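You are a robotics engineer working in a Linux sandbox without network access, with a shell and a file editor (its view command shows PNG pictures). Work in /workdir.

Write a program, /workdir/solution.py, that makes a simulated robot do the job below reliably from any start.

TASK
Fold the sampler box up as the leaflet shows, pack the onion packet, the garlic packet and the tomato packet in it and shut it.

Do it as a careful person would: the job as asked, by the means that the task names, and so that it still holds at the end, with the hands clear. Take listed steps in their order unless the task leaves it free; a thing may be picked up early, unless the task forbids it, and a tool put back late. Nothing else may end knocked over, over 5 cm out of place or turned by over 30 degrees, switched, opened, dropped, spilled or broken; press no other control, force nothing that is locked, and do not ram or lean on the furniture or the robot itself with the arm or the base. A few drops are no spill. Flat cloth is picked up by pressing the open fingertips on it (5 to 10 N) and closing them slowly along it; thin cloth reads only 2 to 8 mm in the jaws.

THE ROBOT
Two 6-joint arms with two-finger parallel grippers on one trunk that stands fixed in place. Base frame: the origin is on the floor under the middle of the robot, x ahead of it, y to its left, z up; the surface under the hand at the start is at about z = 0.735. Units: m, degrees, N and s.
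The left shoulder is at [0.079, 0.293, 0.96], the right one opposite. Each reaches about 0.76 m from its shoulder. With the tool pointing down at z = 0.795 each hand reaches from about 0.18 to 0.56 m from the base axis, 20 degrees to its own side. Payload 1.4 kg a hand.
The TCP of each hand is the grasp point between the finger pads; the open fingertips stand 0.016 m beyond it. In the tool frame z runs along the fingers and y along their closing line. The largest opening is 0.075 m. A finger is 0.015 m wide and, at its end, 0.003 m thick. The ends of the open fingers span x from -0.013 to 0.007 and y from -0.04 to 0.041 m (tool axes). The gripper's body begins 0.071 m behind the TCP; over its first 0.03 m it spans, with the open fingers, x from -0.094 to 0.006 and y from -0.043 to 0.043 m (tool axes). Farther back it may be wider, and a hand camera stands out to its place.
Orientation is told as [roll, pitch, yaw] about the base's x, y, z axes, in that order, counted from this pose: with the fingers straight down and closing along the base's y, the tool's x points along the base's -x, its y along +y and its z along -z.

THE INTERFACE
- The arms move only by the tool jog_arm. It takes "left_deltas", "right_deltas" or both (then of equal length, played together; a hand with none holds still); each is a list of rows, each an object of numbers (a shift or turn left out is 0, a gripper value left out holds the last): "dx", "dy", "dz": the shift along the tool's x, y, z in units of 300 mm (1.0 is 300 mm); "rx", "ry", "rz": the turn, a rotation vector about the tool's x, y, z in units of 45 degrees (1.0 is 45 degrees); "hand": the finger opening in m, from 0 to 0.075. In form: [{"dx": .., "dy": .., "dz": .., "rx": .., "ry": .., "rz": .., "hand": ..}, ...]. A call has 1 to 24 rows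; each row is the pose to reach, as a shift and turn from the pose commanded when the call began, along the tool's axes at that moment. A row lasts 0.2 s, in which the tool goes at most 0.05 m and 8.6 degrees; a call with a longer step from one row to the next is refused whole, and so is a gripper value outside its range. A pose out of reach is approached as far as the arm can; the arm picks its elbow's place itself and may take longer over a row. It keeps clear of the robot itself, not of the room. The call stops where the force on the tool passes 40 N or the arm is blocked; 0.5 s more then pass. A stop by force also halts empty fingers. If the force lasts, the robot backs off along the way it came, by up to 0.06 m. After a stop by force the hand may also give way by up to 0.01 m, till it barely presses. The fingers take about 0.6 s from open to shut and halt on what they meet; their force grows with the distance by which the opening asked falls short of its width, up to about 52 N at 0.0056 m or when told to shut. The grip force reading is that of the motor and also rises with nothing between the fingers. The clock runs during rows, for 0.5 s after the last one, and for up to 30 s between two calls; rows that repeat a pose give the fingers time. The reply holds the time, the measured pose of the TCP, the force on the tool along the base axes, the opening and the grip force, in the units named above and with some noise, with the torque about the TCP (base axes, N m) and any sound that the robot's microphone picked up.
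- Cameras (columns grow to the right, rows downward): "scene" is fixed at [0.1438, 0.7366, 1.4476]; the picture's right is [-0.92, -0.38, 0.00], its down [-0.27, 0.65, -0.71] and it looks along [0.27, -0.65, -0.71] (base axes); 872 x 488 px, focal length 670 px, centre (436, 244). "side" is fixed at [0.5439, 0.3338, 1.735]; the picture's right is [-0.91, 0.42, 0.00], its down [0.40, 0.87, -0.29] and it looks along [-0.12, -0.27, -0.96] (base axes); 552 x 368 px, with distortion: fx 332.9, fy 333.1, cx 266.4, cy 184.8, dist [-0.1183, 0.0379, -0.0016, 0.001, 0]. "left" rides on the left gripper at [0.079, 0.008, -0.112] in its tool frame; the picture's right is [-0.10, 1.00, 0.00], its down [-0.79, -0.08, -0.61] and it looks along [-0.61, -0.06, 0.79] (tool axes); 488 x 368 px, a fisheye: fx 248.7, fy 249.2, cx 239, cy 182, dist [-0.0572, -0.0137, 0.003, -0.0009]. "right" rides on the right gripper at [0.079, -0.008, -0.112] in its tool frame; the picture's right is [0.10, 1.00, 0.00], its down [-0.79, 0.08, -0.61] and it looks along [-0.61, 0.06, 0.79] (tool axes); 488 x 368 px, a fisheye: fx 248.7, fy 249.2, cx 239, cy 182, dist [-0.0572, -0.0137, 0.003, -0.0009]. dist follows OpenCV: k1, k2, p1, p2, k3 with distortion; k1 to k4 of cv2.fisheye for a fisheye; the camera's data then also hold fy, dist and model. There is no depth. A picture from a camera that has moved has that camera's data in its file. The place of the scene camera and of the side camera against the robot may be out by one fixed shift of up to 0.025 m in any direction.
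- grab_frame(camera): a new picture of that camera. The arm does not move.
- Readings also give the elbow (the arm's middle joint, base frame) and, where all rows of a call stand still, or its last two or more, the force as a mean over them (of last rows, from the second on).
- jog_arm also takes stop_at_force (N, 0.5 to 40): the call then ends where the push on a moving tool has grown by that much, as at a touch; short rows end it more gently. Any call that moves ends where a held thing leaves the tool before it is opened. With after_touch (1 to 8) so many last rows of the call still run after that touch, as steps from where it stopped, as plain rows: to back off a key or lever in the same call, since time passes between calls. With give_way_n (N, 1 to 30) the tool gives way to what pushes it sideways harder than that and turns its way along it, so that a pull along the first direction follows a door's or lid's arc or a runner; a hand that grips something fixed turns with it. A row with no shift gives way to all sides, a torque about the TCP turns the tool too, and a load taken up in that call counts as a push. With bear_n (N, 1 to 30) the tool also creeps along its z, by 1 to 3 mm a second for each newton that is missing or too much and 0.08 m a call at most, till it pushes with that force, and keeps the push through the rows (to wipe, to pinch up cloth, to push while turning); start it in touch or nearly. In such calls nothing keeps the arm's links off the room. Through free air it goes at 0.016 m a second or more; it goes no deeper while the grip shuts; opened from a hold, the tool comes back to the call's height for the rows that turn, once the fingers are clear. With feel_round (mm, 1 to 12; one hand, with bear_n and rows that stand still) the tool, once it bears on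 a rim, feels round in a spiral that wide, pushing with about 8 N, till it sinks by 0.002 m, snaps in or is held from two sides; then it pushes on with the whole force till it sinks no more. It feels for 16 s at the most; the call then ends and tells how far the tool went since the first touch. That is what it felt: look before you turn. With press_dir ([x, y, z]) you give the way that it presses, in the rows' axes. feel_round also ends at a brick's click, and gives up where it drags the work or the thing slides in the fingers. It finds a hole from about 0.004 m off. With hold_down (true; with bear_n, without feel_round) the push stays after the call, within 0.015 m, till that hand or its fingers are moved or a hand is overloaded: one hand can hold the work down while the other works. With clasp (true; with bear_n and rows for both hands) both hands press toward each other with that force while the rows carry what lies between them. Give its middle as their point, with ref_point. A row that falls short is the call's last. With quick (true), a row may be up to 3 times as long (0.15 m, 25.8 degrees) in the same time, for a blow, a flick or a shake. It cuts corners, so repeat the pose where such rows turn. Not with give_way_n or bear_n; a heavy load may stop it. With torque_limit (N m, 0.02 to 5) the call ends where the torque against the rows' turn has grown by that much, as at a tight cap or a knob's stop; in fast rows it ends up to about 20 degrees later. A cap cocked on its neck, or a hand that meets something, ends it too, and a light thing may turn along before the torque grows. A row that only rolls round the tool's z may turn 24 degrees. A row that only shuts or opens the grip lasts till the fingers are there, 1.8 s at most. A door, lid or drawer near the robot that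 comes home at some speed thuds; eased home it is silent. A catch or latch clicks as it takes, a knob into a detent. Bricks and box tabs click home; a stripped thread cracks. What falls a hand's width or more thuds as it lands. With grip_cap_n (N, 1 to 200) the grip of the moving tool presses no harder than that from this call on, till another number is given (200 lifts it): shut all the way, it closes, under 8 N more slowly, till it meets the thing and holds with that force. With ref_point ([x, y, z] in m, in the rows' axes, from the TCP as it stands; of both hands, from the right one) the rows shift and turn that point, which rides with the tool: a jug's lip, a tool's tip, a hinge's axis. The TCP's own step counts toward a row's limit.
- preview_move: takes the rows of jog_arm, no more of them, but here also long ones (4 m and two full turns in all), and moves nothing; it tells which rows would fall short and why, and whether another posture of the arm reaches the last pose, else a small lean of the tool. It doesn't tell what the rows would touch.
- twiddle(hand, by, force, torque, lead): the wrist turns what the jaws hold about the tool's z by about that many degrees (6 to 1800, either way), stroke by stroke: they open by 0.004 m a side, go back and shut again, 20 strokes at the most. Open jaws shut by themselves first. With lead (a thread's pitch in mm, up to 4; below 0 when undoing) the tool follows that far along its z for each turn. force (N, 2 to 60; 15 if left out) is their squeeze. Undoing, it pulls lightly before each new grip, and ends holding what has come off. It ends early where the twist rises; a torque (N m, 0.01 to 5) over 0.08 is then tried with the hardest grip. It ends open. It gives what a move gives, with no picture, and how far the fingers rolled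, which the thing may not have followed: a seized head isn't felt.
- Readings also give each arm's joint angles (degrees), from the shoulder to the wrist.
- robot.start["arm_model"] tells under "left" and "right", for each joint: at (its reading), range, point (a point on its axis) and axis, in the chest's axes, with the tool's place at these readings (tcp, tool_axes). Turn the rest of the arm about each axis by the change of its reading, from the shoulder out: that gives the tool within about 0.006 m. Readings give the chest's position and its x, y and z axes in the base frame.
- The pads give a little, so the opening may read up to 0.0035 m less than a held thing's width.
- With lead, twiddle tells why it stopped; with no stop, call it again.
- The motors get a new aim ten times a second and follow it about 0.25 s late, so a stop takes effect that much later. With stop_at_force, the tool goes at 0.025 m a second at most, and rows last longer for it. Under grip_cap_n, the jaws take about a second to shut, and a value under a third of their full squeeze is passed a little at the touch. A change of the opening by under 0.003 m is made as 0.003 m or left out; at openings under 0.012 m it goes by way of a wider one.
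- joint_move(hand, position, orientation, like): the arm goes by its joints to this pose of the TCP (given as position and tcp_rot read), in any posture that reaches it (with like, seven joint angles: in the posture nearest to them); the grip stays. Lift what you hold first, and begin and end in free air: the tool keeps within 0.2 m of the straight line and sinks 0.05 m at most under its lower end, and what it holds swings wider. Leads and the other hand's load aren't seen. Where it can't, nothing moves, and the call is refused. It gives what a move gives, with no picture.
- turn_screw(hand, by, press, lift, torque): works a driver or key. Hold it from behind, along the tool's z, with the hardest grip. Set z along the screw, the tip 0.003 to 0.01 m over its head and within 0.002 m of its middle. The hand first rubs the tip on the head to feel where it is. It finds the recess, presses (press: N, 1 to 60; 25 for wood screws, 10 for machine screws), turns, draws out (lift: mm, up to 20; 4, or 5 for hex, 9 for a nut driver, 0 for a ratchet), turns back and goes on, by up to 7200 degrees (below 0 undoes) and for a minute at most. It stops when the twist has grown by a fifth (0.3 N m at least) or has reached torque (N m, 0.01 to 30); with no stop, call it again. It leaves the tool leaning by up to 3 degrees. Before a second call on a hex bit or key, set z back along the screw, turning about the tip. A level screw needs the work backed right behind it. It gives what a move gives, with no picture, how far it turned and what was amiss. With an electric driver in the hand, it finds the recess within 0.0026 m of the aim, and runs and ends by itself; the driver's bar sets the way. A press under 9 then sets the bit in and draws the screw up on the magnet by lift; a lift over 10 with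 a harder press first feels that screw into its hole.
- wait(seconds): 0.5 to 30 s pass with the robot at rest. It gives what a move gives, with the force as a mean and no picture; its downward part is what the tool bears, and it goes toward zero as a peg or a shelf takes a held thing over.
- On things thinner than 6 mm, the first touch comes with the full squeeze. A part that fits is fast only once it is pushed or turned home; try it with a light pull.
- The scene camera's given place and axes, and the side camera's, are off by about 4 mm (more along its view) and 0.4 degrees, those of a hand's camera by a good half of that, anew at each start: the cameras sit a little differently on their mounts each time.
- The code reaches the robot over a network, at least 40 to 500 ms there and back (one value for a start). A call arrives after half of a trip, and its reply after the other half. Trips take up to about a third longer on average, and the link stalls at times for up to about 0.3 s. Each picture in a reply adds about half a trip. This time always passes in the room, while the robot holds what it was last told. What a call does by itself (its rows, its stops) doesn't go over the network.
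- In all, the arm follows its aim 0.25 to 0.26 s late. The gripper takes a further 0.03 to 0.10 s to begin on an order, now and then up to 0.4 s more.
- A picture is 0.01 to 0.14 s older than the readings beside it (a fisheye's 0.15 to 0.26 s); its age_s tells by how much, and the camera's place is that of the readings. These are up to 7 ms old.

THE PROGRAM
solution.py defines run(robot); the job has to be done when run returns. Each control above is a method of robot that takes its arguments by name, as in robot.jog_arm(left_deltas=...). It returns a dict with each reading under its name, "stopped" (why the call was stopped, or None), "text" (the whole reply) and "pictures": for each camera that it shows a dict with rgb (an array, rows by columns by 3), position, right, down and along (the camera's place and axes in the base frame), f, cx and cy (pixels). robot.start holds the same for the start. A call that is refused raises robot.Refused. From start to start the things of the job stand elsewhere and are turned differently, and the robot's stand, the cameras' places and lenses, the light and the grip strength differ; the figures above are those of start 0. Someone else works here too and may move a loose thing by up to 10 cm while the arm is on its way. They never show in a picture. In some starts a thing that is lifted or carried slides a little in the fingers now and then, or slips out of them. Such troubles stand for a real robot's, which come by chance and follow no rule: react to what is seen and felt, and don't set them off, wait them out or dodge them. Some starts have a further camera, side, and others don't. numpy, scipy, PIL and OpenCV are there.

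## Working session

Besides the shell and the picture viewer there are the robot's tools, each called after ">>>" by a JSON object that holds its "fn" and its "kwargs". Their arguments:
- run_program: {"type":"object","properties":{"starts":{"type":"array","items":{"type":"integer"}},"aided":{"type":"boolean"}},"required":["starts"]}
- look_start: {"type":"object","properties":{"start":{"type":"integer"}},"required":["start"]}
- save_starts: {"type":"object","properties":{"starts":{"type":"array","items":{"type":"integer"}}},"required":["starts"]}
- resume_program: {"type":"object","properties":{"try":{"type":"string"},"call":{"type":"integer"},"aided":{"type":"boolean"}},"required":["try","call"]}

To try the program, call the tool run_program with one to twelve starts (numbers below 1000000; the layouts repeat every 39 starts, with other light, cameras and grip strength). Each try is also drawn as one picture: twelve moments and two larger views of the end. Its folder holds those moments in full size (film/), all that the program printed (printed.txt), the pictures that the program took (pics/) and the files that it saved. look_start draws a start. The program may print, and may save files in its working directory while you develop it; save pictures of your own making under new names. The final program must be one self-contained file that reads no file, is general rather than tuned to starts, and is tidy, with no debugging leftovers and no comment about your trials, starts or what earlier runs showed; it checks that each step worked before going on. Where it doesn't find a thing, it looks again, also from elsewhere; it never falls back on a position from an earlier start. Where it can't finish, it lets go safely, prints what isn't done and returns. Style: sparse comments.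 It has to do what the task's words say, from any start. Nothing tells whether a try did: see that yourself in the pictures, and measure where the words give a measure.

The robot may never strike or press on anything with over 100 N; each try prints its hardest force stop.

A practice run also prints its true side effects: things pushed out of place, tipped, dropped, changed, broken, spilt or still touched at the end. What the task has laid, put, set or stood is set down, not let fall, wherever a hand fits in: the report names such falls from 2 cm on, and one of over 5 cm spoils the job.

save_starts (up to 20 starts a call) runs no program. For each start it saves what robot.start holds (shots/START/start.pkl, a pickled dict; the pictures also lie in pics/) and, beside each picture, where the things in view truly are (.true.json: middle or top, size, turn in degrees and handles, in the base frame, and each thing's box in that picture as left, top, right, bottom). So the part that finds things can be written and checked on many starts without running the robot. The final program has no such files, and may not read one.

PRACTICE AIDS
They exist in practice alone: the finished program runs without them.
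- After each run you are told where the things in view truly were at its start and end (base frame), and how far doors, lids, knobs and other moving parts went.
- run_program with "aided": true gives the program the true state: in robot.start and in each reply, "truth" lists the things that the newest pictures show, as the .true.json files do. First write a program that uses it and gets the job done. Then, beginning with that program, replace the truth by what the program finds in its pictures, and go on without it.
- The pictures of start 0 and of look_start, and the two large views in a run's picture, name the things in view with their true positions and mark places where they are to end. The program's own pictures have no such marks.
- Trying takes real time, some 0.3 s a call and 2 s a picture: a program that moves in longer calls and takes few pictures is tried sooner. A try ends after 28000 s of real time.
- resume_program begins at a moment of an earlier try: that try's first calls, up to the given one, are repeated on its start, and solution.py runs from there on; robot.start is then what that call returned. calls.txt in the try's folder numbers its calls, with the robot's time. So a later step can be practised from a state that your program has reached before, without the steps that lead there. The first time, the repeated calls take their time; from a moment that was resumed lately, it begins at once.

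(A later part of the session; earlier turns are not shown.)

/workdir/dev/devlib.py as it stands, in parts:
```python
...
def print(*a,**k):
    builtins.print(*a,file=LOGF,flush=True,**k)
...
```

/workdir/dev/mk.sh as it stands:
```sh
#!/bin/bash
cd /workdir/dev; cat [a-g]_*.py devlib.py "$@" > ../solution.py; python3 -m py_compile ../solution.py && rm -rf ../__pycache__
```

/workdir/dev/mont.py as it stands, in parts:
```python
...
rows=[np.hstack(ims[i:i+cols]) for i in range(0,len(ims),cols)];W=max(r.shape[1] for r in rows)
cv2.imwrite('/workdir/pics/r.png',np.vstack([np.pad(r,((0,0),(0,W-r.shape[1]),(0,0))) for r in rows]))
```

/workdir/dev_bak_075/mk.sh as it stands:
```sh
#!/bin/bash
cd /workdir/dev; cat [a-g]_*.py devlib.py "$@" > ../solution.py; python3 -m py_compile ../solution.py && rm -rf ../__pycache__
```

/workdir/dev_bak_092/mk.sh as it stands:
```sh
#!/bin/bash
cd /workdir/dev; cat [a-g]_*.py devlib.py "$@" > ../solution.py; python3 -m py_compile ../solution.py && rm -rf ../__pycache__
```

View /workdir/runs/093_start120/film.png

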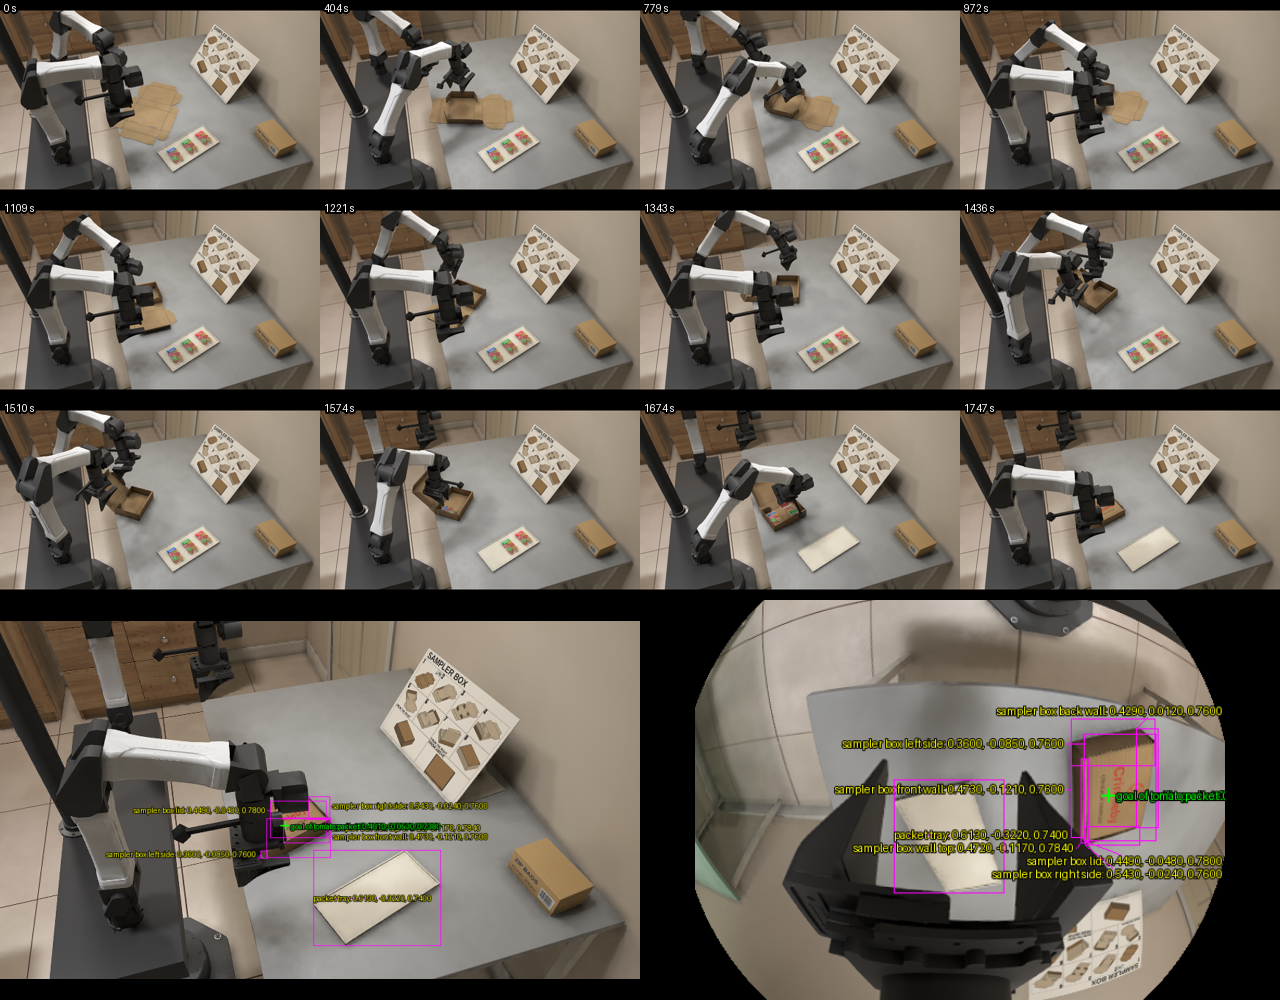

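```bash
cd /workdir/dev; cat mont.py; cd ../runs; python3 - <<'EOF'
import glob, cv2, numpy as np
rows=[]
for d in sorted(glob.glob('093_*')):
    fs=sorted(glob.glob(d+'/film/*.png'))
    ims=[cv2.resize(cv2.imread(f),(400,224)) for f in fs[-2:]]
    for im,f in zip(ims,fs[-2:]): cv2.putText(im,d[9:]+' '+f.split('_')[-1][:-4],(4,16),0,0.55,(0,255,255),2)
    rows.append(np.hstack(ims))
im=np.vstack([np.hstack(rows[i:i+2]) for i in range(0,len(rows),2)])
cv2.imwrite('/workdir/pics/r.png',im); print(im.shape)
EOF
```

```text
import sys,cv2,numpy as np,glob
# usage: mont.py cols scale files...
cols=int(sys.argv[1]);s=float(sys.argv[2]);ims=[cv2.imread(f) for f in sys.argv[3:]]
H=int(368*s);ims=[cv2.resize(i,(int(i.shape[1]*H/i.shape[0]),H),interpolation=cv2.INTER_AREA if H<i.shape[0] else cv2.INTER_CUBIC) for i in ims]
for i,f in zip(ims,sys.argv[3:]): cv2.putText(i,f.split('/')[-1][:-4],(4,14),0,.5,(0,255,255),1)
rows=[np.hstack(ims[i:i+cols]) for i in range(0,len(ims),cols)];W=max(r.shape[1] for r in rows)
cv2.imwrite('/workdir/pics/r.png',np.vstack([np.pad(r,((0,0),(0,W-r.shape[1]),(0,0))) for r in rows]))
(1344, 1600, 3)
```

View /workdir/pics/r.png

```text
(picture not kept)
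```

```bash
cd /workdir/dev; cat d_moves.py
```

```text
# ---------------------------------------------------------------- strokes
# A stroke is a list of Legs. It is laid out for a box at the origin, and begins and ends in free air.

class Leg(list):
    """Ways that are run in one go. `rest`: seconds to stay after them; `finds`: the range in which the opening must
    then lie; `unless(rig, arm)`: whether to leave them out; `firm`: press harder, by up to that many newtons, or
    softer, until the hand is where it should be."""

    def __init__(self, ways, rest=0, finds=None, unless=None, firm=0, **options):
        super().__init__(ways)
        self.rest, self.finds, self.unless, self.firm, self.options = rest, finds, unless, firm, options


def leaning(frame, yaw, out=0, side=0):
    """Tool axes for fingers that point down a frame's z, with the hand leaning toward its y and its x."""
    turn = np.radians(yaw)
    return frame[:3, :3] @ axes([-np.tan(np.radians(side)), -np.tan(np.radians(out)), -1], [np.cos(turn), np.sin(turn), 0])


def tipped(R, point, local=TIP):
    return pose(R, point - R @ local)


def standing(R, point, jaw=0.0):
    """Tool pose with the fingertips over a point and the lowest of them at its height."""
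    T = tipped(R, point)
    return shifted(T, EZ * (point[2] - carry(T, skin(jaw))[..., 2].min(-1))[..., None])


def touching(R, point, direction, jaw=0.0, finger=0):
    """Tool pose at which a fingertip, or both, coming along a direction meet a point."""
    tips = skin(jaw, finger)[skin(jaw, finger)[:, 2] > 0.01] @ R.T
    weights = np.exp((tips @ direction - (tips @ direction).max()) / 0.0005)
    return pose(R, point - weights @ tips / weights.sum())


def fingertip(jaw, finger):
    return TIP + EY * finger * jaw / 2


class Nip:
    """One fingertip stands on the card behind a crease while the other finger draws the panel up toward it."""

    def __init__(self, box, name, R, spot, stand):
        self.box, self.name, self.R, self.stand = box, name, R, stand
        self.C = box.crease(name)
        self.finger, self.foot = -int(np.sign(R[:, 1] @ self.C[:3, 1])), carry(self.C, [spot, -stand, HALF])

    def way(self, jaw, lean, angle, down, inward=0, lift=0, **more):
        jaw = round(min(jaw, 0.075), 4)
        tip = fingertip(jaw, self.finger)
        T = tipped(rot(self.C[:3, 0], lean) @ self.R, self.foot, tip)
        T[2, 3] += self.foot[2] - carry(T, skin(jaw, self.finger))[:, 2].min()
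        force = -down * EZ - inward * self.C[:3, 1]
        return Way(T, jaw, force, self.box.bent({self.name: angle}), tip, torque=self.C[:3, 0] * lift * jaw, **more)

    def stroke(self, lean, lift, legs):
        angle, last, tip = self.box.angles[self.name], legs[-1][-1], fingertip(0.075, self.finger)
        touch = self.way(0.075, lean, angle, 3, 0, 0.4 * lift, speed=0.015)
        opened = Way(tipped(last.T[:3, :3], carry(last.T, last.at), tip), 0.075, -6 * EZ, last.box, tip)
        return [Leg([touch.free(0.014 * EZ)], speed=0.1), Leg([touch, self.way(0.075, lean, angle, 14, 0, 1.5 * lift)], speed=0.08), *legs,
                Leg([opened, touch.but(torque=0, speed=None), touch.free(0.014 * EZ)], speed=0.1, turn=50, squeeze=200)]


def break_crease(box, name, R, spot):
    """A lying panel is caught by its edge, and rises as the hand leans over."""
    depth, long = PANELS[name].depth, name in ('lid flap', 'inner wall')
    nip, ways = Nip(box, name, R, spot, 0.066 - depth), []
    catch = [nip.way(0.066, -2.6, 0, 14, 2, -5, order=0.057), nip.way(0.066, -2.6, 0, 22, 5, -4, order=0.054)]
    for angle, share in ((5, 0.6), (15, 1), (25, 0.8), (35, 0.3), (43, 0.1)):
        x, z = nip.stand + depth * np.cos(np.radians(angle)), depth * np.sin(np.radians(angle)) - 2 * HALF
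        ways.append(nip.way(np.hypot(x, z), np.degrees(np.arctan2(z, x)), angle, 21 - angle / 12, 5, share * (7 if long else 4.5), order=0.054))
    return nip.stroke(-2.3, -3.3, [Leg(catch, squeeze=15 if long else 12, closing=0.015), Leg(ways, turn=18)])


def fold_over(box, name, R, spot, top, lean=0.66):
    """The pad gets behind a raised panel, and the closing jaws lay it over unless its edge would jam on the pad."""
    depth, rest, long = PANELS[name].depth, np.radians(box.angles[name]), name in ('lid flap', 'inner wall')
    first = np.interp(box.angles[name], [35, 80], [-0.04, 0.25])
    stand = min(0.05, (0.069 - depth * np.cos(rest - first)) / np.cos(first))
    last = np.arcsin(min(lean, 0.62 * depth / stand))
    nip, grasp, ways = Nip(box, name, R, spot, stand), depth * np.sin(rest - first) - stand * np.sin(first), []
    for lean in np.linspace(first, last, 5):
        across = np.arcsin(min(0.9, (grasp + stand * np.sin(lean)) / depth))
        jaw = stand * np.cos(lean) + depth * np.cos(across)
        ways.append(nip.way(jaw, np.degrees(lean), np.degrees(lean + across), 18, 2.5, 1, order=jaw - 0.006))
    legs = [Leg(ways, speed=0.05, turn=20, squeeze=11 if long else 8, closing=0.03)]
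    if across > 0.93:
        angle = np.radians(top)
        jaw = (HALF + stand * np.sin(angle) + 0.0035 * np.cos(angle)) / np.sin(angle - last) - 0.001
        final = nip.way(jaw, np.degrees(last), top, 17, 2.5) if stand > 0.8 * depth else ways[-1].but(order=jaw)
        legs.append(Leg([final], rest=3, squeeze=16 if long else 12, closing=0.03))
    return nip.stroke(np.degrees(first), -1.0 * (first < 0), legs)


def nips(stroke, box, name, *more):
    C = box.crease(name)
    return [((side / 40) ** 2 + abs(spot) * 3, stroke(box, name, leaning(C, yaw, 0, side), spot, *more))
            for yaw in (0, 180) for side in (0, -12, 12, -24, 24) for spot in ((0,) if 'wing' in name else (0, -0.025, 0.025))]


def grasp(box, name, point, tilt, flip):
    """Tool pose that has a panel between the pads at a point of the blank, the fingers tilted off the panel's way down."""
    panel = PANELS[name]
    down = -(PANELS[panel.parent] if 'ear' in name else panel).out
    along = rot(EZ, tilt) @ down
    return box.frames[name] @ pose(axes(along, flip * np.cross(EZ, along)), mm(*point, 0))


def leading(ways, jaws, squeeze, back=(), **options):
    """Take a panel at the first Way, lead it through the others and then through `back`, and let go."""
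    def gripping(ways):
        return [way.but(jaw=0.003, order=0) for way in ways]

    def above(way, distance):
        return way.free(distance * unit(EZ - way.T[:3, 1] * way.T[2, 1]))
    first, last = ways[0].free().but(jaw=jaws[0]), [*ways, *back][-1].free().but(jaw=jaws[1])
    return [Leg([above(first, 0.04)], speed=0.1), Leg([first]), Leg(gripping([first]), 1, (0.001, 0.014), squeeze=squeeze),
            Leg(gripping(ways[1:]), 1 if back else 0, **options), *([Leg(gripping(back))] if back else []),
            Leg([last, last, above(last, 0.035)], speed=0.1, squeeze=200)]


def twist_ear(box, name, radius, tilts, flip, top):
    side, s, f = PANELS[name].parent, np.sign(PANELS[name].hinge[0]), PANELS[name].out[1]
    ways, states = [], np.linspace((87, box.angles[name], tilts[0]), (87, top, tilts[1]), 9)
    states[0, 0] = max(box.angles[side], 76)
    for lean, angle, tilt in states:
        bent = box.bent({side: lean, name: angle})
        ways.append(Way(grasp(bent, name, (s * 129, f * (65.7 + radius)), s * f * tilt, flip), box=bent))
    ways[0].box = box
    return leading(ways, (0.036, 0.022), 15, [w for w in ways[::-1] if w.box.angles[name] > 0.6 * top - 5])


def push_ear(box, name, R, top):
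    """Closed fingers lead an ear round its crease, and back again until it is at rest."""
    side, s, f = PANELS[name].parent, np.sign(PANELS[name].hinge[0]), PANELS[name].out[1]
    finger = (skin(0) - TIP) @ R.T
    finger = finger[finger[:, 2] < 0.024]
    middle = finger[finger[:, 2] > 0.018].mean(0) * [1, 1, 0]

    def way(angle, off=0.0):
        bent = box.bent({side: np.interp(angle, [0, 60, 120], [max(box.angles[side], 80), 88, 87]), name: angle})
        F = bent.frames[name]
        point, n = carry(F, mm(s * 130, f * 101, -1.5)), unit(-F[:3, 2] * [1, 1, 0])
        point[2] = TABLE + 0.024
        return Way(tipped(R, point - middle + n * (off - ((finger - middle) @ n).min())), box=bent)
    rest = box.angles[name]
    start, end = way(rest, 0.012), way(0.6 * top - 5, 0.008)
    return [Leg([start.free(0.035 * EZ)], speed=0.1), Leg([start]), Leg([way(a) for a in np.linspace(rest, top, 9)], 1, speed=0.05),
            Leg([way(a) for a in np.linspace(top, 0.6 * top - 5, 4)[1:-1]] + [end, end.free(0.035 * EZ)], speed=0.08)]


def lift_front(box, spot, tilt, flip, upright):
    """The raised inner wall is gripped and carried along until the front wall stands."""
    def way(front, slope, push):
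        bent = box.bent({'front wall': front, 'wall top': slope - front, 'inner wall': 0})
        T, F = grasp(bent, 'inner wall', (spot, -155), tilt, flip), bent.frames['front wall']
        return Way(T, force=F[:3, 2] * push, box=bent, at=carry(inv(T) @ F, mm(spot, -116, 0)))
    start = box.angles['front wall']
    ways = [way(front, np.interp(front, [start, start + 20], [max(box.slope('inner wall'), 70), upright]), 5 * (front > start))
            for front in np.linspace(start, 90, 8)]
    return leading(ways, (0.05, 0.035), 25, [way(50, upright - 15, 0)], speed=0.05)


def hanging(box):
    return box.slope('inner wall') - box.angles['front wall'] > 80


def roll_front(box, spot, side, yaw):
    """One finger pushes the inner wall up, over and down; then the jaws close on both walls and draw the tabs down.
    Where the inner wall already hangs over, the other finger first pushes the front wall up, and in the end the hand
    tips along the wall until its heel presses on the wall's top."""
    C = box.crease('front wall')
    finger, heel = -int(np.sign(leaning(C, yaw)[:, 1] @ C[:3, 1])), -np.sign(leaning(C, yaw)[0, 0])
    spot -= 42 * heel * hanging(box)

    def way(front, top, inner, radius, lean, jaw=None, inward=0, down=0, off=0, **more):
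        bent = box.bent({'front wall': front, 'wall top': top, 'inner wall': inner})
        point = carry(bent.frames['inner wall'], mm(spot, -123 - radius, -1.5 - off))
        jaw = round(point[1] + 0.0705, 4) if jaw is None else jaw
        R, tip = rot(C[:3, 0], -lean) @ leaning(C, yaw, 0, side), fingertip(jaw, finger)
        return Way(tipped(R, point, tip), jaw, inward * EY - down * EZ, bent, tip, **more)

    def shove(front, lean, jaw=0.075):
        bent = box.bent({'front wall': front})
        R, tip = rot(C[:3, 0], -lean) @ leaning(C, yaw, 0, side), fingertip(jaw, -finger)
        return Way(tipped(R, carry(bent.frames['front wall'], mm(spot, -106, -2.5)), tip), jaw, 4 * EY, bent, tip)

    def heeled(z, force, order, tilt=31):
        T = tipped(rot(EY, heel * tilt) @ leaning(C, yaw), mm(heel * 77, -65.5, z + 11) + TABLE * EZ, HEEL)
        return Way(T, 0.01, -force * EZ, box.bent(dict.fromkeys(NAMES, 0)), HEEL, order=order)

    def closed(rig, arm):
        return 0.004 < arm.opening < 0.012

    def clicked(rig, arm):
        return rig.clicks
    front, top, wide = box.angles['front wall'], box.slope('inner wall') - box.angles['front wall'], 0 if hanging(box) else 0.012
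    over = [way(89, 92, 10, 32, 5, 0.048 + wide, 1, 6), way(89, 95, 22, 32, 3, 0.045 + wide, 0, 6), way(89, 95, 36, 32, 0, 0.045 + wide, -2, 6)]
    down = [way(89, 96, 52, 32, 0, 0.04 + wide / 2, -4, 5), way(89, 96, 60, 33, 0, 0.035, -4, 5)]
    high, middle, low = (way(90, 90, 90, radius, 0, order=0) for radius in (32, 37, 42))
    lower = [leg for w in (middle, low) for leg in (Leg([w.but(force=-13 * EZ), w], unless=closed, squeeze=7), Leg([w], 1, unless=closed, squeeze=200))]
    clear, drawn = way(90, 90, 90, 33, 0, 0.03, off=10), low.but(force=-23 * EZ)
    if hanging(box):
        start, lean = shove(front, 30).free(-0.018 * EY), np.interp(top, [80, 120], [36, 22])
        up = [shove(front, 30), shove(max(front, 70), 30), shove(89, lean), shove(89, lean, 0.055)]
        over = [w for w in over if w.box.slope('inner wall') > top + 98] or over[-1:]
        end = [Leg([high], 0, (0.004, 0.014)), Leg([high.but(order=0.009), heeled(63, 2, 0.009, 27), heeled(57, 3, 0.009)], turn=20),
               *(Leg([heeled(57, 3, 0)] * 5 + [heeled(57, 3, order)] * 4 + [heeled(55, force, order)], 1, unless=clicked, speed=0.03)
                 for order, force in ((0.0097, 22), (0.0092, 27), (0.0095, 27))), Leg([heeled(57, 0, 0.0095)])]
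        clear = heeled(57, 0, None).but(jaw=0.026)
    else:
        start = way(front, top, 0, 22, 26, 0.05, off=24)
        up = [way(front, top, 0, 22, 26, 0.05), way(max(front + 4, 62), top + 8, 2, 22, 22, 0.05, 1), way(80, max(top + 12, 50), 5, 24, 16, 0.05, 1.5, 1),
              way(88, max(top + 14, 62), 6, 28, 10, 0.055, 1.5, 3), way(89, max(top + 16, 75), 9, 32, 7, 0.06, 1.5, 4)]
        end = [Leg([drawn], 1, (0.004, 0.014), squeeze=11), Leg([low, low.but(order=0.009), high.but(order=0.009)], unless=clicked, squeeze=200),
               Leg([high], 1, unless=clicked), Leg([drawn], 1, unless=clicked, squeeze=13), Leg([low])]
    return [Leg([start.free(0.04 * EZ)], speed=0.1), Leg([start]), Leg(up, speed=0.04), Leg(over, firm=4, speed=0.04),
            Leg(down, firm=4, speed=0.04), Leg([way(90, 96, 60, 33, 0, None, -1, 1, order=0)], 1, speed=0.03, squeeze=14, closing=0.03),
            Leg([high], 0.5, speed=0.03, squeeze=28), Leg([high] * 4, 1, squeeze=200), *lower, *end,
            Leg([clear, clear, clear.free(0.045 * EZ)], speed=0.1, squeeze=200)]


def press(box, R, point, force):
    way = Way(standing(R, point + TABLE * EZ), box=box)
    return [Leg([way.free(0.015 * EZ)], speed=0.1), Leg([way.but(force=-3 * EZ, speed=0.015)]), Leg([way.but(force=-force * EZ)], 0.5),
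            Leg([way, way.free(0.02 * EZ)])]


def lift_lid(box, name, top, tilts, flip):
    """The lid is lifted by a wing, and the back wall with it."""
    s, ways = np.sign(PANELS[name].hinge[0]), []
    for angle, tilt in np.linspace((box.angles['back wall'], tilts[0]), (top, tilts[1]), 10):
        bent = box.bent({'back wall': angle})
        ways.append(Way(grasp(bent, name, (s * 120, 193), s * tilt, flip), force=2 * bent.frames['lid'][:3, 2], box=bent))
    return leading(ways, (0.04, 0.035), 15, [w.free() for w in ways[::-1] if w.box.angles['back wall'] > 0.55 * top - 9])


def behind_lid(box, R, spot, back, lid, push=0.0, off=0.0, jaw=0.0, **more):
    """The foremost finger bears on the lid from behind: on its far edge, and farther down its face as it leans over."""
    bent, finger = box.bent({'back wall': back, 'lid': lid}), -int(np.sign(R[1, 1])) if jaw else 0
    F, P, tip = bent.frames['lid'], skin(jaw, finger) @ R.T, fingertip(jaw, finger)
    if back + lid > 80:
        point = carry(F, mm(spot, np.interp(back + lid, [105, 145] if lid < 40 else [100, 128], [209, 175]), -1.5) - off * EZ)
        return Way(touching(R, point, F[:3, 2], jaw, finger), jaw, push * F[:3, 2], bent, tip, **more)
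    edge = carry(F, mm(spot, 244, -1.5))
    T = tipped(R, edge, tip)
    T[1:3, 3] = edge[1] + off - P[P[:, 2] < P[:, 2].min() + 0.035, 1].min(), max(edge[2] - 0.035, TABLE + 0.01) - P[:, 2].min()
    return Way(T, jaw, -push * EY, bent, tip, **more)


def push_back(box, R, spot):
    """Closed fingers push the lid on until the back wall stands."""
    back, lid = box.angles['back wall'], box.angles['lid']
    start, end = behind_lid(box, R, spot, back, lid, off=0.036), behind_lid(box, R, spot, 42, 5, off=0.025)
    return [Leg([start.free(0.045 * EZ)], speed=0.1), Leg([start]),
            Leg([behind_lid(box, R, spot, b, l, 2) for b, l in np.linspace((back, lid), (90, 16), 8)], 1.5, speed=0.05),
            Leg([behind_lid(box, R, spot, b, 8) for b in (80, 66, 52)] + [end, end.free(0.045 * EZ)])]


def drag(box, R, point, shifts):
    """The card follows a pressing fingertip by about four fifths of its way."""
    first = Way(standing(R, point + TABLE * EZ), box=box)
    ways = [Way(shifted(first.T, d / 0.8), 0, 4 * unit(shifts[-1]) - 13 * EZ, Box(shifted(box.T, d), box.angles)) for d in shifts[1:]]
    return [Leg([first.free(0.015 * EZ)], speed=0.1), Leg([first.but(force=-3 * EZ, speed=0.015), first.but(force=-13 * EZ)]),
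            Leg(ways, speed=0.05), Leg([ways[-1].free(), ways[-1].free(0.02 * EZ)])]


def taking(yaw, tilt, skew=0, side=0):
    """Tool pose on a packet, in axes at the middle of its underside with x across it."""
    return standing(rot(EZ, skew) @ rot(EY, side) @ rot(EX, tilt) @ leaning(np.eye(4), yaw), mm(0, 0, 3 - abs(side) / 4), 0.052)


def lay_packet(box, grip, yaw, slot, stacked):
    """The outer packets go down on the floor; the middle one as far as the fingers can follow it between them."""
    def way(x, z):
        return Way(pose(rot(EY, -slot / 7) @ rot(EZ, yaw), mm(x, 8, 3 + z) + TABLE * EZ) @ grip, 0.052, box=box, order=0)
    entry, depth = 0.85 * slot, 19 if stacked else 3 if abs(slot) > 30 else 9
    loose = way(slot, depth + 2).but(jaw=0.056, order=None)
    return [Leg([way(entry, 58)], speed=0.08), Leg([way(entry, 25)]), Leg([way(slot, max(14, depth)), way(slot, depth)], speed=0.03),
            Leg([loose, loose, loose.free(mm(-slot / 12, 0, 48))], speed=0.04)]


def shut_lid(box, spot, side, yaw):
    """One hand lays the lid over, its other finger behind the back wall, and in the end presses it down.
    The second hand backs the box at first; then it bears on the flap and leads it in behind the front wall."""
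    back, lid, flap = (box.angles[name] for name in ('back wall', 'lid', 'lid flap'))
    leans = [20, 36, 42, 36, 24] if lid < 30 else [45, 58, 49, 34, 24]

    def way(back, lid, push, aid=None, jaw=0.075, off=0.0):
        R = leaning(np.eye(4), yaw, np.interp(back + lid, [100, 130, 140, 160, 180], leans), side)
        way = behind_lid(box.bent({'lid flap': 95} if lid > 65 else {}), R, spot, back, lid, push, off, jaw, aid=aid)
        return way.but(force=way.force - 0.85 * aid[2][1] * EY) if aid else way

    def at(y, z):
        return mm(0, y, z) + TABLE * EZ, EY, np.zeros(3)

    def on_flap(lid, flap, push, off=0.0):
        F = box.bent({'back wall': 88, 'lid': lid, 'lid flap': flap}).frames['lid flap']
        return carry(F, mm(0, 271, -1.5 - off)), F[:3, 2], push * F[:3, 2]

    def holding(*aids):
        return [way(88, 64, 2.5, aid, 0.066) for aid in aids]
    if lid < 30:
        over = [way(b, l, 1.5) for b, l in np.linspace((back, lid), (88, max(lid, 2)), 4)] + [way(88, l, 2.5) for l in (12, 24, 36, 50) if l > lid]
        held = way(88, 64, 3)
    else:
        over = [way(b, l, 1.5) for b, l in np.linspace((back, lid), (max(back, 69), 59), 3)]
        over += [way(b, 58, 0, jaw=0.066).but(force=-5 * EY) for b in (74, 82, 90) if b > back]
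        held = way(88, 64, 3, jaw=0.066)
    start, inside, away = way(back, lid, 0, off=0.024 if lid < 30 else 0.016), on_flap(80, 104, 4), at(-100, 72)
    last = way(90, 90, 0, away)
    return [Leg([start.free(0.05 * EZ)], speed=0.1), Leg([start]), Leg(over, speed=0.05), Leg([held], firm=3, speed=0.04),
            Leg(holding(at(-104, 50), at(-104, 100), on_flap(63, flap, 0, 8)), speed=0.1),
            Leg(holding(on_flap(64, flap, 0.5), on_flap(65, flap + 12, 2), on_flap(66, 92, 3.5), on_flap(67, 108, 4)), firm=5, speed=0.03),
            Leg([way(88, 68, 5, on_flap(68, 108, 4), 0.066), way(88, 74, 6, on_flap(74, 108, 4), 0.065), way(88, 80, 7, inside, 0.064)], firm=5, speed=0.02),
            Leg([way(88, 82, 7, at(-68, 58), 0.063), way(88, 86, 7, away), way(88, 92, 9, away)], 1, speed=0.03),
            Leg([last.but(T=shifted(last.T, mm(0, y, z))) for y, z in ((0, 0), (14, 12), (48, 36))], speed=0.04)]
```

```bash
cd /workdir/dev; cat devlib.py; cat sm.py; cat tl.py; sed -n 1,200p e_plan.py | grep -n "def click_task" -A22
```

```text
import pickle,builtins,time,zlib
SHORT={'left side':'LS','right side':'RS','left back ear':'LB','right back ear':'RB','left front ear':'LF','right front ear':'RF','front wall':'F','wall top':'T','inner wall':'I','back wall':'B','lid':'L','left lid wing':'LW','right lid wing':'RW','lid flap':'P'}
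TRUTH={};FRESH=[]
I=lambda v:','.join(str(int(round(x))) for x in v)
def tangles(): return {n:TRUTH['sampler box '+n]['now'] for n in SHORT if 'sampler box '+n in TRUTH}
def tbox():
    t=TRUTH['sampler box'];return Box.lying(*t['centre'][:2],t['yaw'],{**dict.fromkeys(SHORT,0.),**tangles()})
def astr(a): return ' '.join(f'{SHORT[k]}{round(v)}'+'?'*('sampler box '+k not in FRESH) for k,v in a.items() if abs(v)>=1)
def show(rig,tag,hands=HANDS):
    b=TRUTH.get('sampler box')
    print(tag,astr(tangles()),'|',b and I(list(np.array(b['centre'])*1000)+[b['yaw'],b['tilt']]),*['%s e%s'%(h[0].upper(),I((rig.arms[h].tool-rig.arms[h].goal)[:3,3]*1000)) for h in hands])
LOG=[];CAMS=[];CREW=[]
_init=Crew.__init__
def init(self,robot):
    _init(self,robot);CREW[:]=[self]
Crew.__init__=init
_take=Rig.take
def take(self,reply):
    r=_take(self,reply)
    TRUTH.update({t['name']:t for t in reply.get('truth',[])});FRESH[:]=[t['name'] for t in reply.get('truth',[])]
    LOG.append(dict(r={k:v for k,v in reply.items() if k not in('pictures',)},arms={h:dict(q=a.q,qc=a.q_cmd,qg=a.q_goal,way=a.way,w=a.wrench,tool=a.tool,goal=a.goal,jaw=a.jaw) for h,a in self.arms.items()},box=CREW and CREW[0].box and (CREW[0].box.place.tolist(),{k:float(v) for k,v in CREW[0].box.angles.items()})))
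    return r
Rig.take=take
_picture=Rig.picture
def picture(self,camera):
    c=_picture(self,camera)
    CAMS.append(dict(name=camera,T=c.T.copy(),links=c.links,mount=getattr(c,'mount',None),truth=dict(TRUTH),t=self.reply['t']))
    return c
Rig.picture=picture
LOGF=open('log.txt','w')
def print(*a,**k):
    builtins.print(*a,file=LOGF,flush=True,**k)
def run(robot):
    import traceback
    np.set_printoptions(precision=1,suppress=True,linewidth=200)
    TRUTH.update({t['name']:t for t in robot.start.get('truth',[])})
    try: main(robot)
    except Exception: print(traceback.format_exc()[-900:])
    finally: pickle.dump((dict(robot.start,pictures=None),LOG,CAMS,MEAS),open('log.pkl','wb'))
def resume(robot,live=False):
    crew=Job(robot);d=STATES[min(STATES,key=lambda t:abs(t-robot.start['t']))]
    if TRUTH: TRUTH.update({**d['truth'],**TRUTH})
    crew.rig.reply=robot.start;crew.before=tangles()
    for h,arm in crew.arms.items(): arm.offset,arm.seat=np.array(d[h][0]),np.array(d[h][1])
    crew.rig.places={k:np.array(v) for k,v in d['places'].items()};crew.box=Box.lying(*d['place'],d['angles']);crew.packets={k:np.array(v) for k,v in d['packets'].items()};crew.rig.clicks=d['clicks'];crew.packed=d.get('packed',{})
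    tall=np.arange(260)[:,None]>=np.array(d['tall'])[None];crew.table=Table(d['edge'],np.unpackbits(np.frombuffer(zlib.decompress(d['low']),np.uint8)).reshape(260,400)>0,tall)
    for h,arm in crew.arms.items():
        a=d['arms'][h];arm.q_cmd,arm.q_goal,arm.way,arm.wrench=(np.array(a[k]) for k in ('qc','qg','way','w'));arm.cmd=arm.fk(arm.q_cmd);arm.synced=True;arm.jaw=a['jaw'] or (arm.opening>.02)*arm.opening
    mark(crew,'r')
    return crew
def mark(crew,tag):
    d={h:(a.offset.tolist(),a.seat.tolist()) for h,a in crew.arms.items()};d.update(places={k:v.tolist() for k,v in crew.rig.places.items()},place=crew.box.place.tolist(),angles={k:float(v) for k,v in crew.box.angles.items()})
    t=crew.table;d.update(packets={k:v.tolist() for k,v in crew.packets.items()},clicks=crew.rig.clicks,packed={k:float(v) for k,v in crew.packed.items()},edge=float(t.edge),tall=(260-t.tall.sum(0)).tolist(),low=zlib.compress(np.packbits(t.taken&~t.tall).tobytes()))
    open('state_%s.py'%tag,'w').write('STATE=%r\n'%d);print('mark',tag,'t',crew.rig.reply['t'])
_approach=Crew.approach
def approach(crew,task):
    t0=time.process_time();hand,legs,paths=r=_approach(crew,task);Rb=crew.box.T[:3,:3];T=paths[1][hand][0].T;hold=paths[0].get(other(hand),[None])[0];crew.before=tangles()
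    print('>',task.name,hand,'z',I(T[:3,2]@Rb*100),'x',I(T[:3,0]@Rb*100),'hold',hold and I(carry(inv(crew.box.T)@hold.T,TIP)*1000),'err',I(shift_to(tbox().place,crew.box.place)*[1e3,1e3,1]) if TRUTH else '','t',crew.rig.reply['t'],'cpu %.1f'%(time.process_time()-t0))
    return r
Crew.approach=approach
_run=Crew.run;VERBOSE=[0]
def run_leg(crew,hand,leg,path,persist):
    n=len(LOG)
    try: _run(crew,hand,leg,path,persist)
    finally:
        if VERBOSE[0]>1: [crew.rig.picture(c) for c in (other(hand),'scene')]
        arm,w,Rb=crew.arms[hand],path[hand][-1],crew.box.T[:3,:3];now=tangles()
        snd=[l for e in LOG[n:] for l in e['r']['text'].splitlines() if 'heard' in l]
        snd+=['LEFT' for e in LOG[n:] if persist and 'left the tool' in str(e['r']['stopped'])]
        if VERBOSE[0] or snd: print('   jaw %.1f/%.1f g%.0f'%(arm.opening*1e3,w.jaw*1e3,crew.rig.reply[hand+'_grip_force']),'e',I((carry(arm.tool,w.at)-carry(w.T,w.at))@Rb*1e3),'F',I(arm.force@Rb),'x',I(crew.extra.values()),'lag',round(gap(arm.seen,arm.cmd)[0]*1e3),astr({k:v for k,v in now.items() if abs(v-crew.before.get(k,0))>2}),*snd,*(['aid e',I((carry(crew.arms[other(hand)].tool,TIP)-carry(path[other(hand)][-1].T,TIP))@Rb*1e3),'box',I((tbox().T[:3,3]-crew.box.T[:3,3])@Rb*1e3),TRUTH['sampler box']['tilt']] if leg[-1].aid else []))
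Crew.run=run_leg
_slide=Crew.slide
def slide_(crew,target):
    v=VERBOSE[0];VERBOSE[0]=0;r=_slide(crew,target);VERBOSE[0]=v
    if r: print('  slid',r,I(target[-1]*[1e3,1e3,1]),'->',I(crew.box.place*[1e3,1e3,1]))
    return r
Crew.slide=slide_

CHEAT=[0];MEAS=[]
_measure=Job.measure
def measure(crew,spans,*a,**k):
    n=len(CAMS);before=crew.box;t0=time.process_time();_measure(crew,spans,*a,**k);b=crew.box
    MEAS.append(dict(cams=list(range(n,len(CAMS))),place=before.place,angles=before.angles,spans=spans,got=b.angles,truth=dict(TRUTH),t=crew.rig.reply['t']))
    if not TRUTH: return print('  =',' '.join('%s%.0f'%(SHORT[k],b.angles[k]) for k in spans),I(b.place*[1e3,1e3,1]))
    t=tbox();bad={k:v for k,v in t.angles.items() if abs(v-b.angles[k])>6}
    print('  =',' '.join('%s%.0f/%.0f'%(SHORT[k],b.angles[k],t.angles[k]) for k in spans),'| off:',' '.join('%s%.0f/%.0f'%(SHORT[k],b.angles[k],v) for k,v in bad.items() if k not in spans),'|',I(t.place*[1e3,1e3,1]),'err',I(shift_to(t.place,b.place)*[1e3,1e3,1]),'tilt',TRUTH['sampler box']['tilt'],'cpu %.1f'%(time.process_time()-t0))
    if CHEAT[0]: crew.box=b.bent(bad)
Job.measure=measure
_recover=Job.recover
def recover(crew):
    import sys,traceback;e=sys.exc_info()[1]
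    if e is not None and not isinstance(e,Trouble): print('BUG',traceback.format_exc()[-700:])
    print('!',str(e).replace('out of reach, approached as far as the arm can','').replace('; the commanded pose is now the measured one','')[:120],astr(tangles()),'t',crew.rig.reply['t']);_recover(crew)
Job.recover=recover
_read=read_box
def read_box(cams,box,spans):
    r=_read(cams,box,spans)
    if r[0]<.75: print('  share %.2f'%r[0],len(cams),I(r[1].place*[1e3,1e3,1]),TRUTH and I(tbox().place*[1e3,1e3,1]))
    return r
def tpacket(n):
    t=TRUTH[n+' packet'];return pose(rot(EZ,t['yaw']),np.array(t['centre'])-.01*EZ)
_seek=Job.seek
def seek(crew,n):
    r=_seek(crew,n)
    if TRUTH: print('  seen',n,I(carry(inv(crew.box.T),r[:3,3])*1e3),'true',I(carry(inv(tbox().T),tpacket(n)[:3,3])*1e3),round(wrap(TRUTH[n+' packet']['yaw']-tbox().place[2])),TRUTH[n+' packet']['tilt'])
    return r
Job.seek=seek
def chain(crew,first=0,last=99):
    for i,step in list(enumerate(crew.steps()))[first:last]:
        amiss=crew.carry_out(step)
        if amiss: raise amiss
        mark(crew,str(i))
    crew.recover();crew.rig.rest(10);crew.rig.picture('scene');TRUTH and show(crew.rig,'end',[])
import sys,re,glob
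for d in sorted(glob.glob('/workdir/runs/%s_start*'%sys.argv[1]),key=lambda d:int(d.split('start')[1])):
    if len(sys.argv)>2 and d.split('start')[1] not in sys.argv[2:]: continue
    L=open(d+'/log.txt').read().splitlines();o=[];n=0
    for l in L:
        if l.startswith('>'): n+=1
        elif l.startswith('mark'): o.append('[%s:%d@%.0f]'%(l.split()[1],n,float(l.split()[3])));n=0
        elif l.startswith('!') and 'left the tool' not in l and not l.startswith('! None'): o.append(re.sub(r' (LS|RS)\d.* t ',' t',l).replace('stopped in row','row').replace('the ','')[:95])
        elif l.startswith('  share') and float(l.split()[1])<.6: o.append('sh'+l.split()[1])
        elif l.startswith('  ='):
            for k,a,b in re.findall(r'([A-Z]+)(-?\d+)/(-?\d+)',l.split('| off')[0]):
                if abs(int(a)-int(b))>9 and not (k=='T' and int(b)>74) and not(k=='P' and int(b)>80): o.append('%s%s/%s'%(k,a,b))
        elif l.startswith('  seen') and 'true' in l and len(l.split('true ')[1].split(',')[0])<4 and abs(int(l.split('true ')[1].split(',')[1]))<50 and abs(int(l.split('true ')[1].split(',')[0]))<90: o.append('in '+l.split('true ')[1])
        elif l.startswith('end'): o.append('END '+' '.join(w for w in l.split() if re.match(r'(F|B|L|P|I)\d',w)))
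        elif 'Error' in l or 'Trouble:' in l: o.append(l[-110:])
    print(d.split('start')[1],'L%d'%(int(d.split('start')[1])%39),*o)
import pickle,sys,numpy as np
from scipy.spatial.transform import Rotation as R
s,LOG,C=pickle.load(open(sys.argv[1]+'/log.pkl','rb'))[:3]
SH={'left side':'LS','right side':'RS','left back ear':'LB','right back ear':'RB','left front ear':'LF','right front ear':'RF','front wall':'F','wall top':'T','inner wall':'I','back wall':'B','lid':'L','left lid wing':'LW','right lid wing':'RW','lid flap':'P'}
t0,t1=float(sys.argv[2]),float(sys.argv[3]);show=sys.argv[4].split(',') if len(sys.argv)>4 else [];TT={};I=lambda v:','.join(str(int(round(x))) for x in v)
off=np.array([float(x) for x in sys.argv[5].split(',')]+[0])/1e3 if len(sys.argv)>5 else 0
for e in LOG:
    r=e['r'];T={t['name']:t for t in r.get('truth',[])};TT.update(T);b=TT.get('sampler box')
    if t0<=r['t']<=t1:
        Rb=R.from_euler('z',b['yaw'],degrees=True).as_matrix();o=[]
        for h,a in e['arms'].items():
            tip=lambda T:T[:3,3]+T[:3,2]*.016
            o.append('| %s %s j%.1f g%.0f e%s F%s'%(h[0],I((tip(a['tool'])-off-[*b['centre'][:2],.735])@Rb*1e3),r[h+'_opening']*1e3,r[h+'_grip_force'],I((tip(a['tool'])-tip(a['goal']))@Rb*1e3),I(np.array(r[h+'_force'])@Rb)))
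        print(r['t'],I(np.array(b['centre'])*1e3),round(b['yaw']),round(b['tilt']),*['%s%.0f%s'%(v,TT['sampler box '+k]['now'],'?'*('sampler box '+k not in T)) for k,v in SH.items() if v in show and 'sampler box '+k in TT],*o,*[l for l in r['text'].splitlines() if 'heard' in l])
182:def click_task(box):
183-    return Task(FRONT, [((lean / 40) ** 2 + (side / 40) ** 2 + abs(x) / 300, press(box.home, leaning(np.eye(4), yaw, lean, side), mm(x, -64.5, 50), 25))
184-                        for x, yaw, lean, side in itertools.product((-30, 0, 30), (90, 270), (0, 15, -15), (0, 15, -15))])
185-
186-
187-def back_task(box):
188-    holds = pins((-55, -20, 20, 55), (-15, 10, 35), 16)
189-    if box.slope('lid') > 12:
190-        return Task(['lid', 'lid flap'], [((lean / 80) ** 2 + (side / 40) ** 2 + abs(x) / 300, push_back(box.home, leaning(np.eye(4), yaw, lean, side), x))
191-                                          for x, yaw, lean, side in itertools.product((-30, 0, 30), (0, 180, 225, 270, 315), (18, 32), (0, 15, -15))], holds)
192-    strokes = [((75 - top) / 100 + (top + b - a) / 400, lift_lid(box.home, side + ' lid wing', top, (a, top + b), flip))
193-               for top, side, a, b, flip in itertools.product((75, 54), SIDES, (-25, -5, 15), (-45, -30, -15), (1, -1)) if top + b > a]
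194-    return Task(['left lid wing', 'right lid wing'], strokes, holds)
195-
196-
197-def pack_tasks(crew, packet, slot, stacked):
198-    """For each good grip on a packet, the task of laying it in the box. A packet taken askew turns to fit the jaws."""
199-    grips, tasks = [], []
200-    for (hand, arm), yaw, tilt in itertools.product(crew.arms.items(), (90, 270), (0, 14, -14, 28, -28, 40, -40, 48, -48)):
```

```bash
cd /workdir/dev; cat > tt.py <<'EOF'
import sys,glob,pickle
for run in sys.argv[1:]:
  for d in sorted(glob.glob('/workdir/runs/%s_start*'%run)):
    try: s,LOG=pickle.load(open(d+'/log.pkl','rb'))[:2]
    except Exception as e: continue
    TT={};last=None;o=[];ck=False
    for e in LOG:
        r=e['r'];TT.update({t['name']:t for t in r.get('truth',[])})
        if any('heard' in l and 'click' in l for l in r['text'].splitlines()): ck=True;o.append('CLICK@%.0f'%r['t'])
        if ck and 'sampler box wall top' in TT:
            v=TT['sampler box wall top']['now']
            if last is None or abs(v-last)>2.5: o.append('%.0f@%.0f'%(v,r['t']));last=v
    print(d.split('/')[-1],*o[:16],'end',TT.get('sampler box wall top',{}).get('now'))
EOF
python3 tt.py 092 091 090 089 088 087
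```

```text
092_start41 CLICK@997 85@997 90@1042 end 90.2
092_start44 CLICK@884 84@884 90@922 end 90.4
092_start52 CLICK@1020 82@1020 88@1065 end 88.0
092_start55 CLICK@1095 89@1095 end 89.8
092_start57 CLICK@829 80@829 82@838 88@880 end 86.4
092_start58 CLICK@1341 81@1341 90@1343 end 89.8
092_start61 CLICK@1134 80@1134 87@1186 end 85.1
092_start62 CLICK@1162 88@1162 end 89.4
092_start63 CLICK@947 84@947 90@989 end 89.7
092_start66 CLICK@1098 83@1098 89@1133 end 88.4
092_start76 CLICK@1051 81@1051 90@1053 end 88.9
092_start78 CLICK@1012 80@1012 86@1064 end 84.3
091_start10 end 89.3
090_start39 end 87.9
089_start39 end 87.9
088_start10 CLICK@991 86@991 90@1027 end 89.2
088_start18 end -0.0
088_start21 CLICK@940 86@940 90@942 end 91.2
088_start22 CLICK@934 81@934 88@969 end 87.8
088_start23 CLICK@1044 84@1044 89@1086 end 89.0
088_start27 end 31.1
088_start28 CLICK@760 82@760 88@799 end 87.6
088_start3 CLICK@954 82@954 86@988 end 87.5
088_start37 CLICK@948 84@948 90@983 end 90.2
088_start39 CLICK@2205 83@2205 87@2242 end 86.1
088_start7 CLICK@782 83@782 90@827 end 89.0
088_start9 CLICK@1478 80@1478 90@1523 end 89.7
087_start7 CLICK@781 81@781 end 81.1
```

```bash
cd /workdir/dev; cp ../solution.py ../final_093.py; cat m0.py; ./mk.sh m0.py
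```

```text
def main(robot):
    chain(Job(robot))
```

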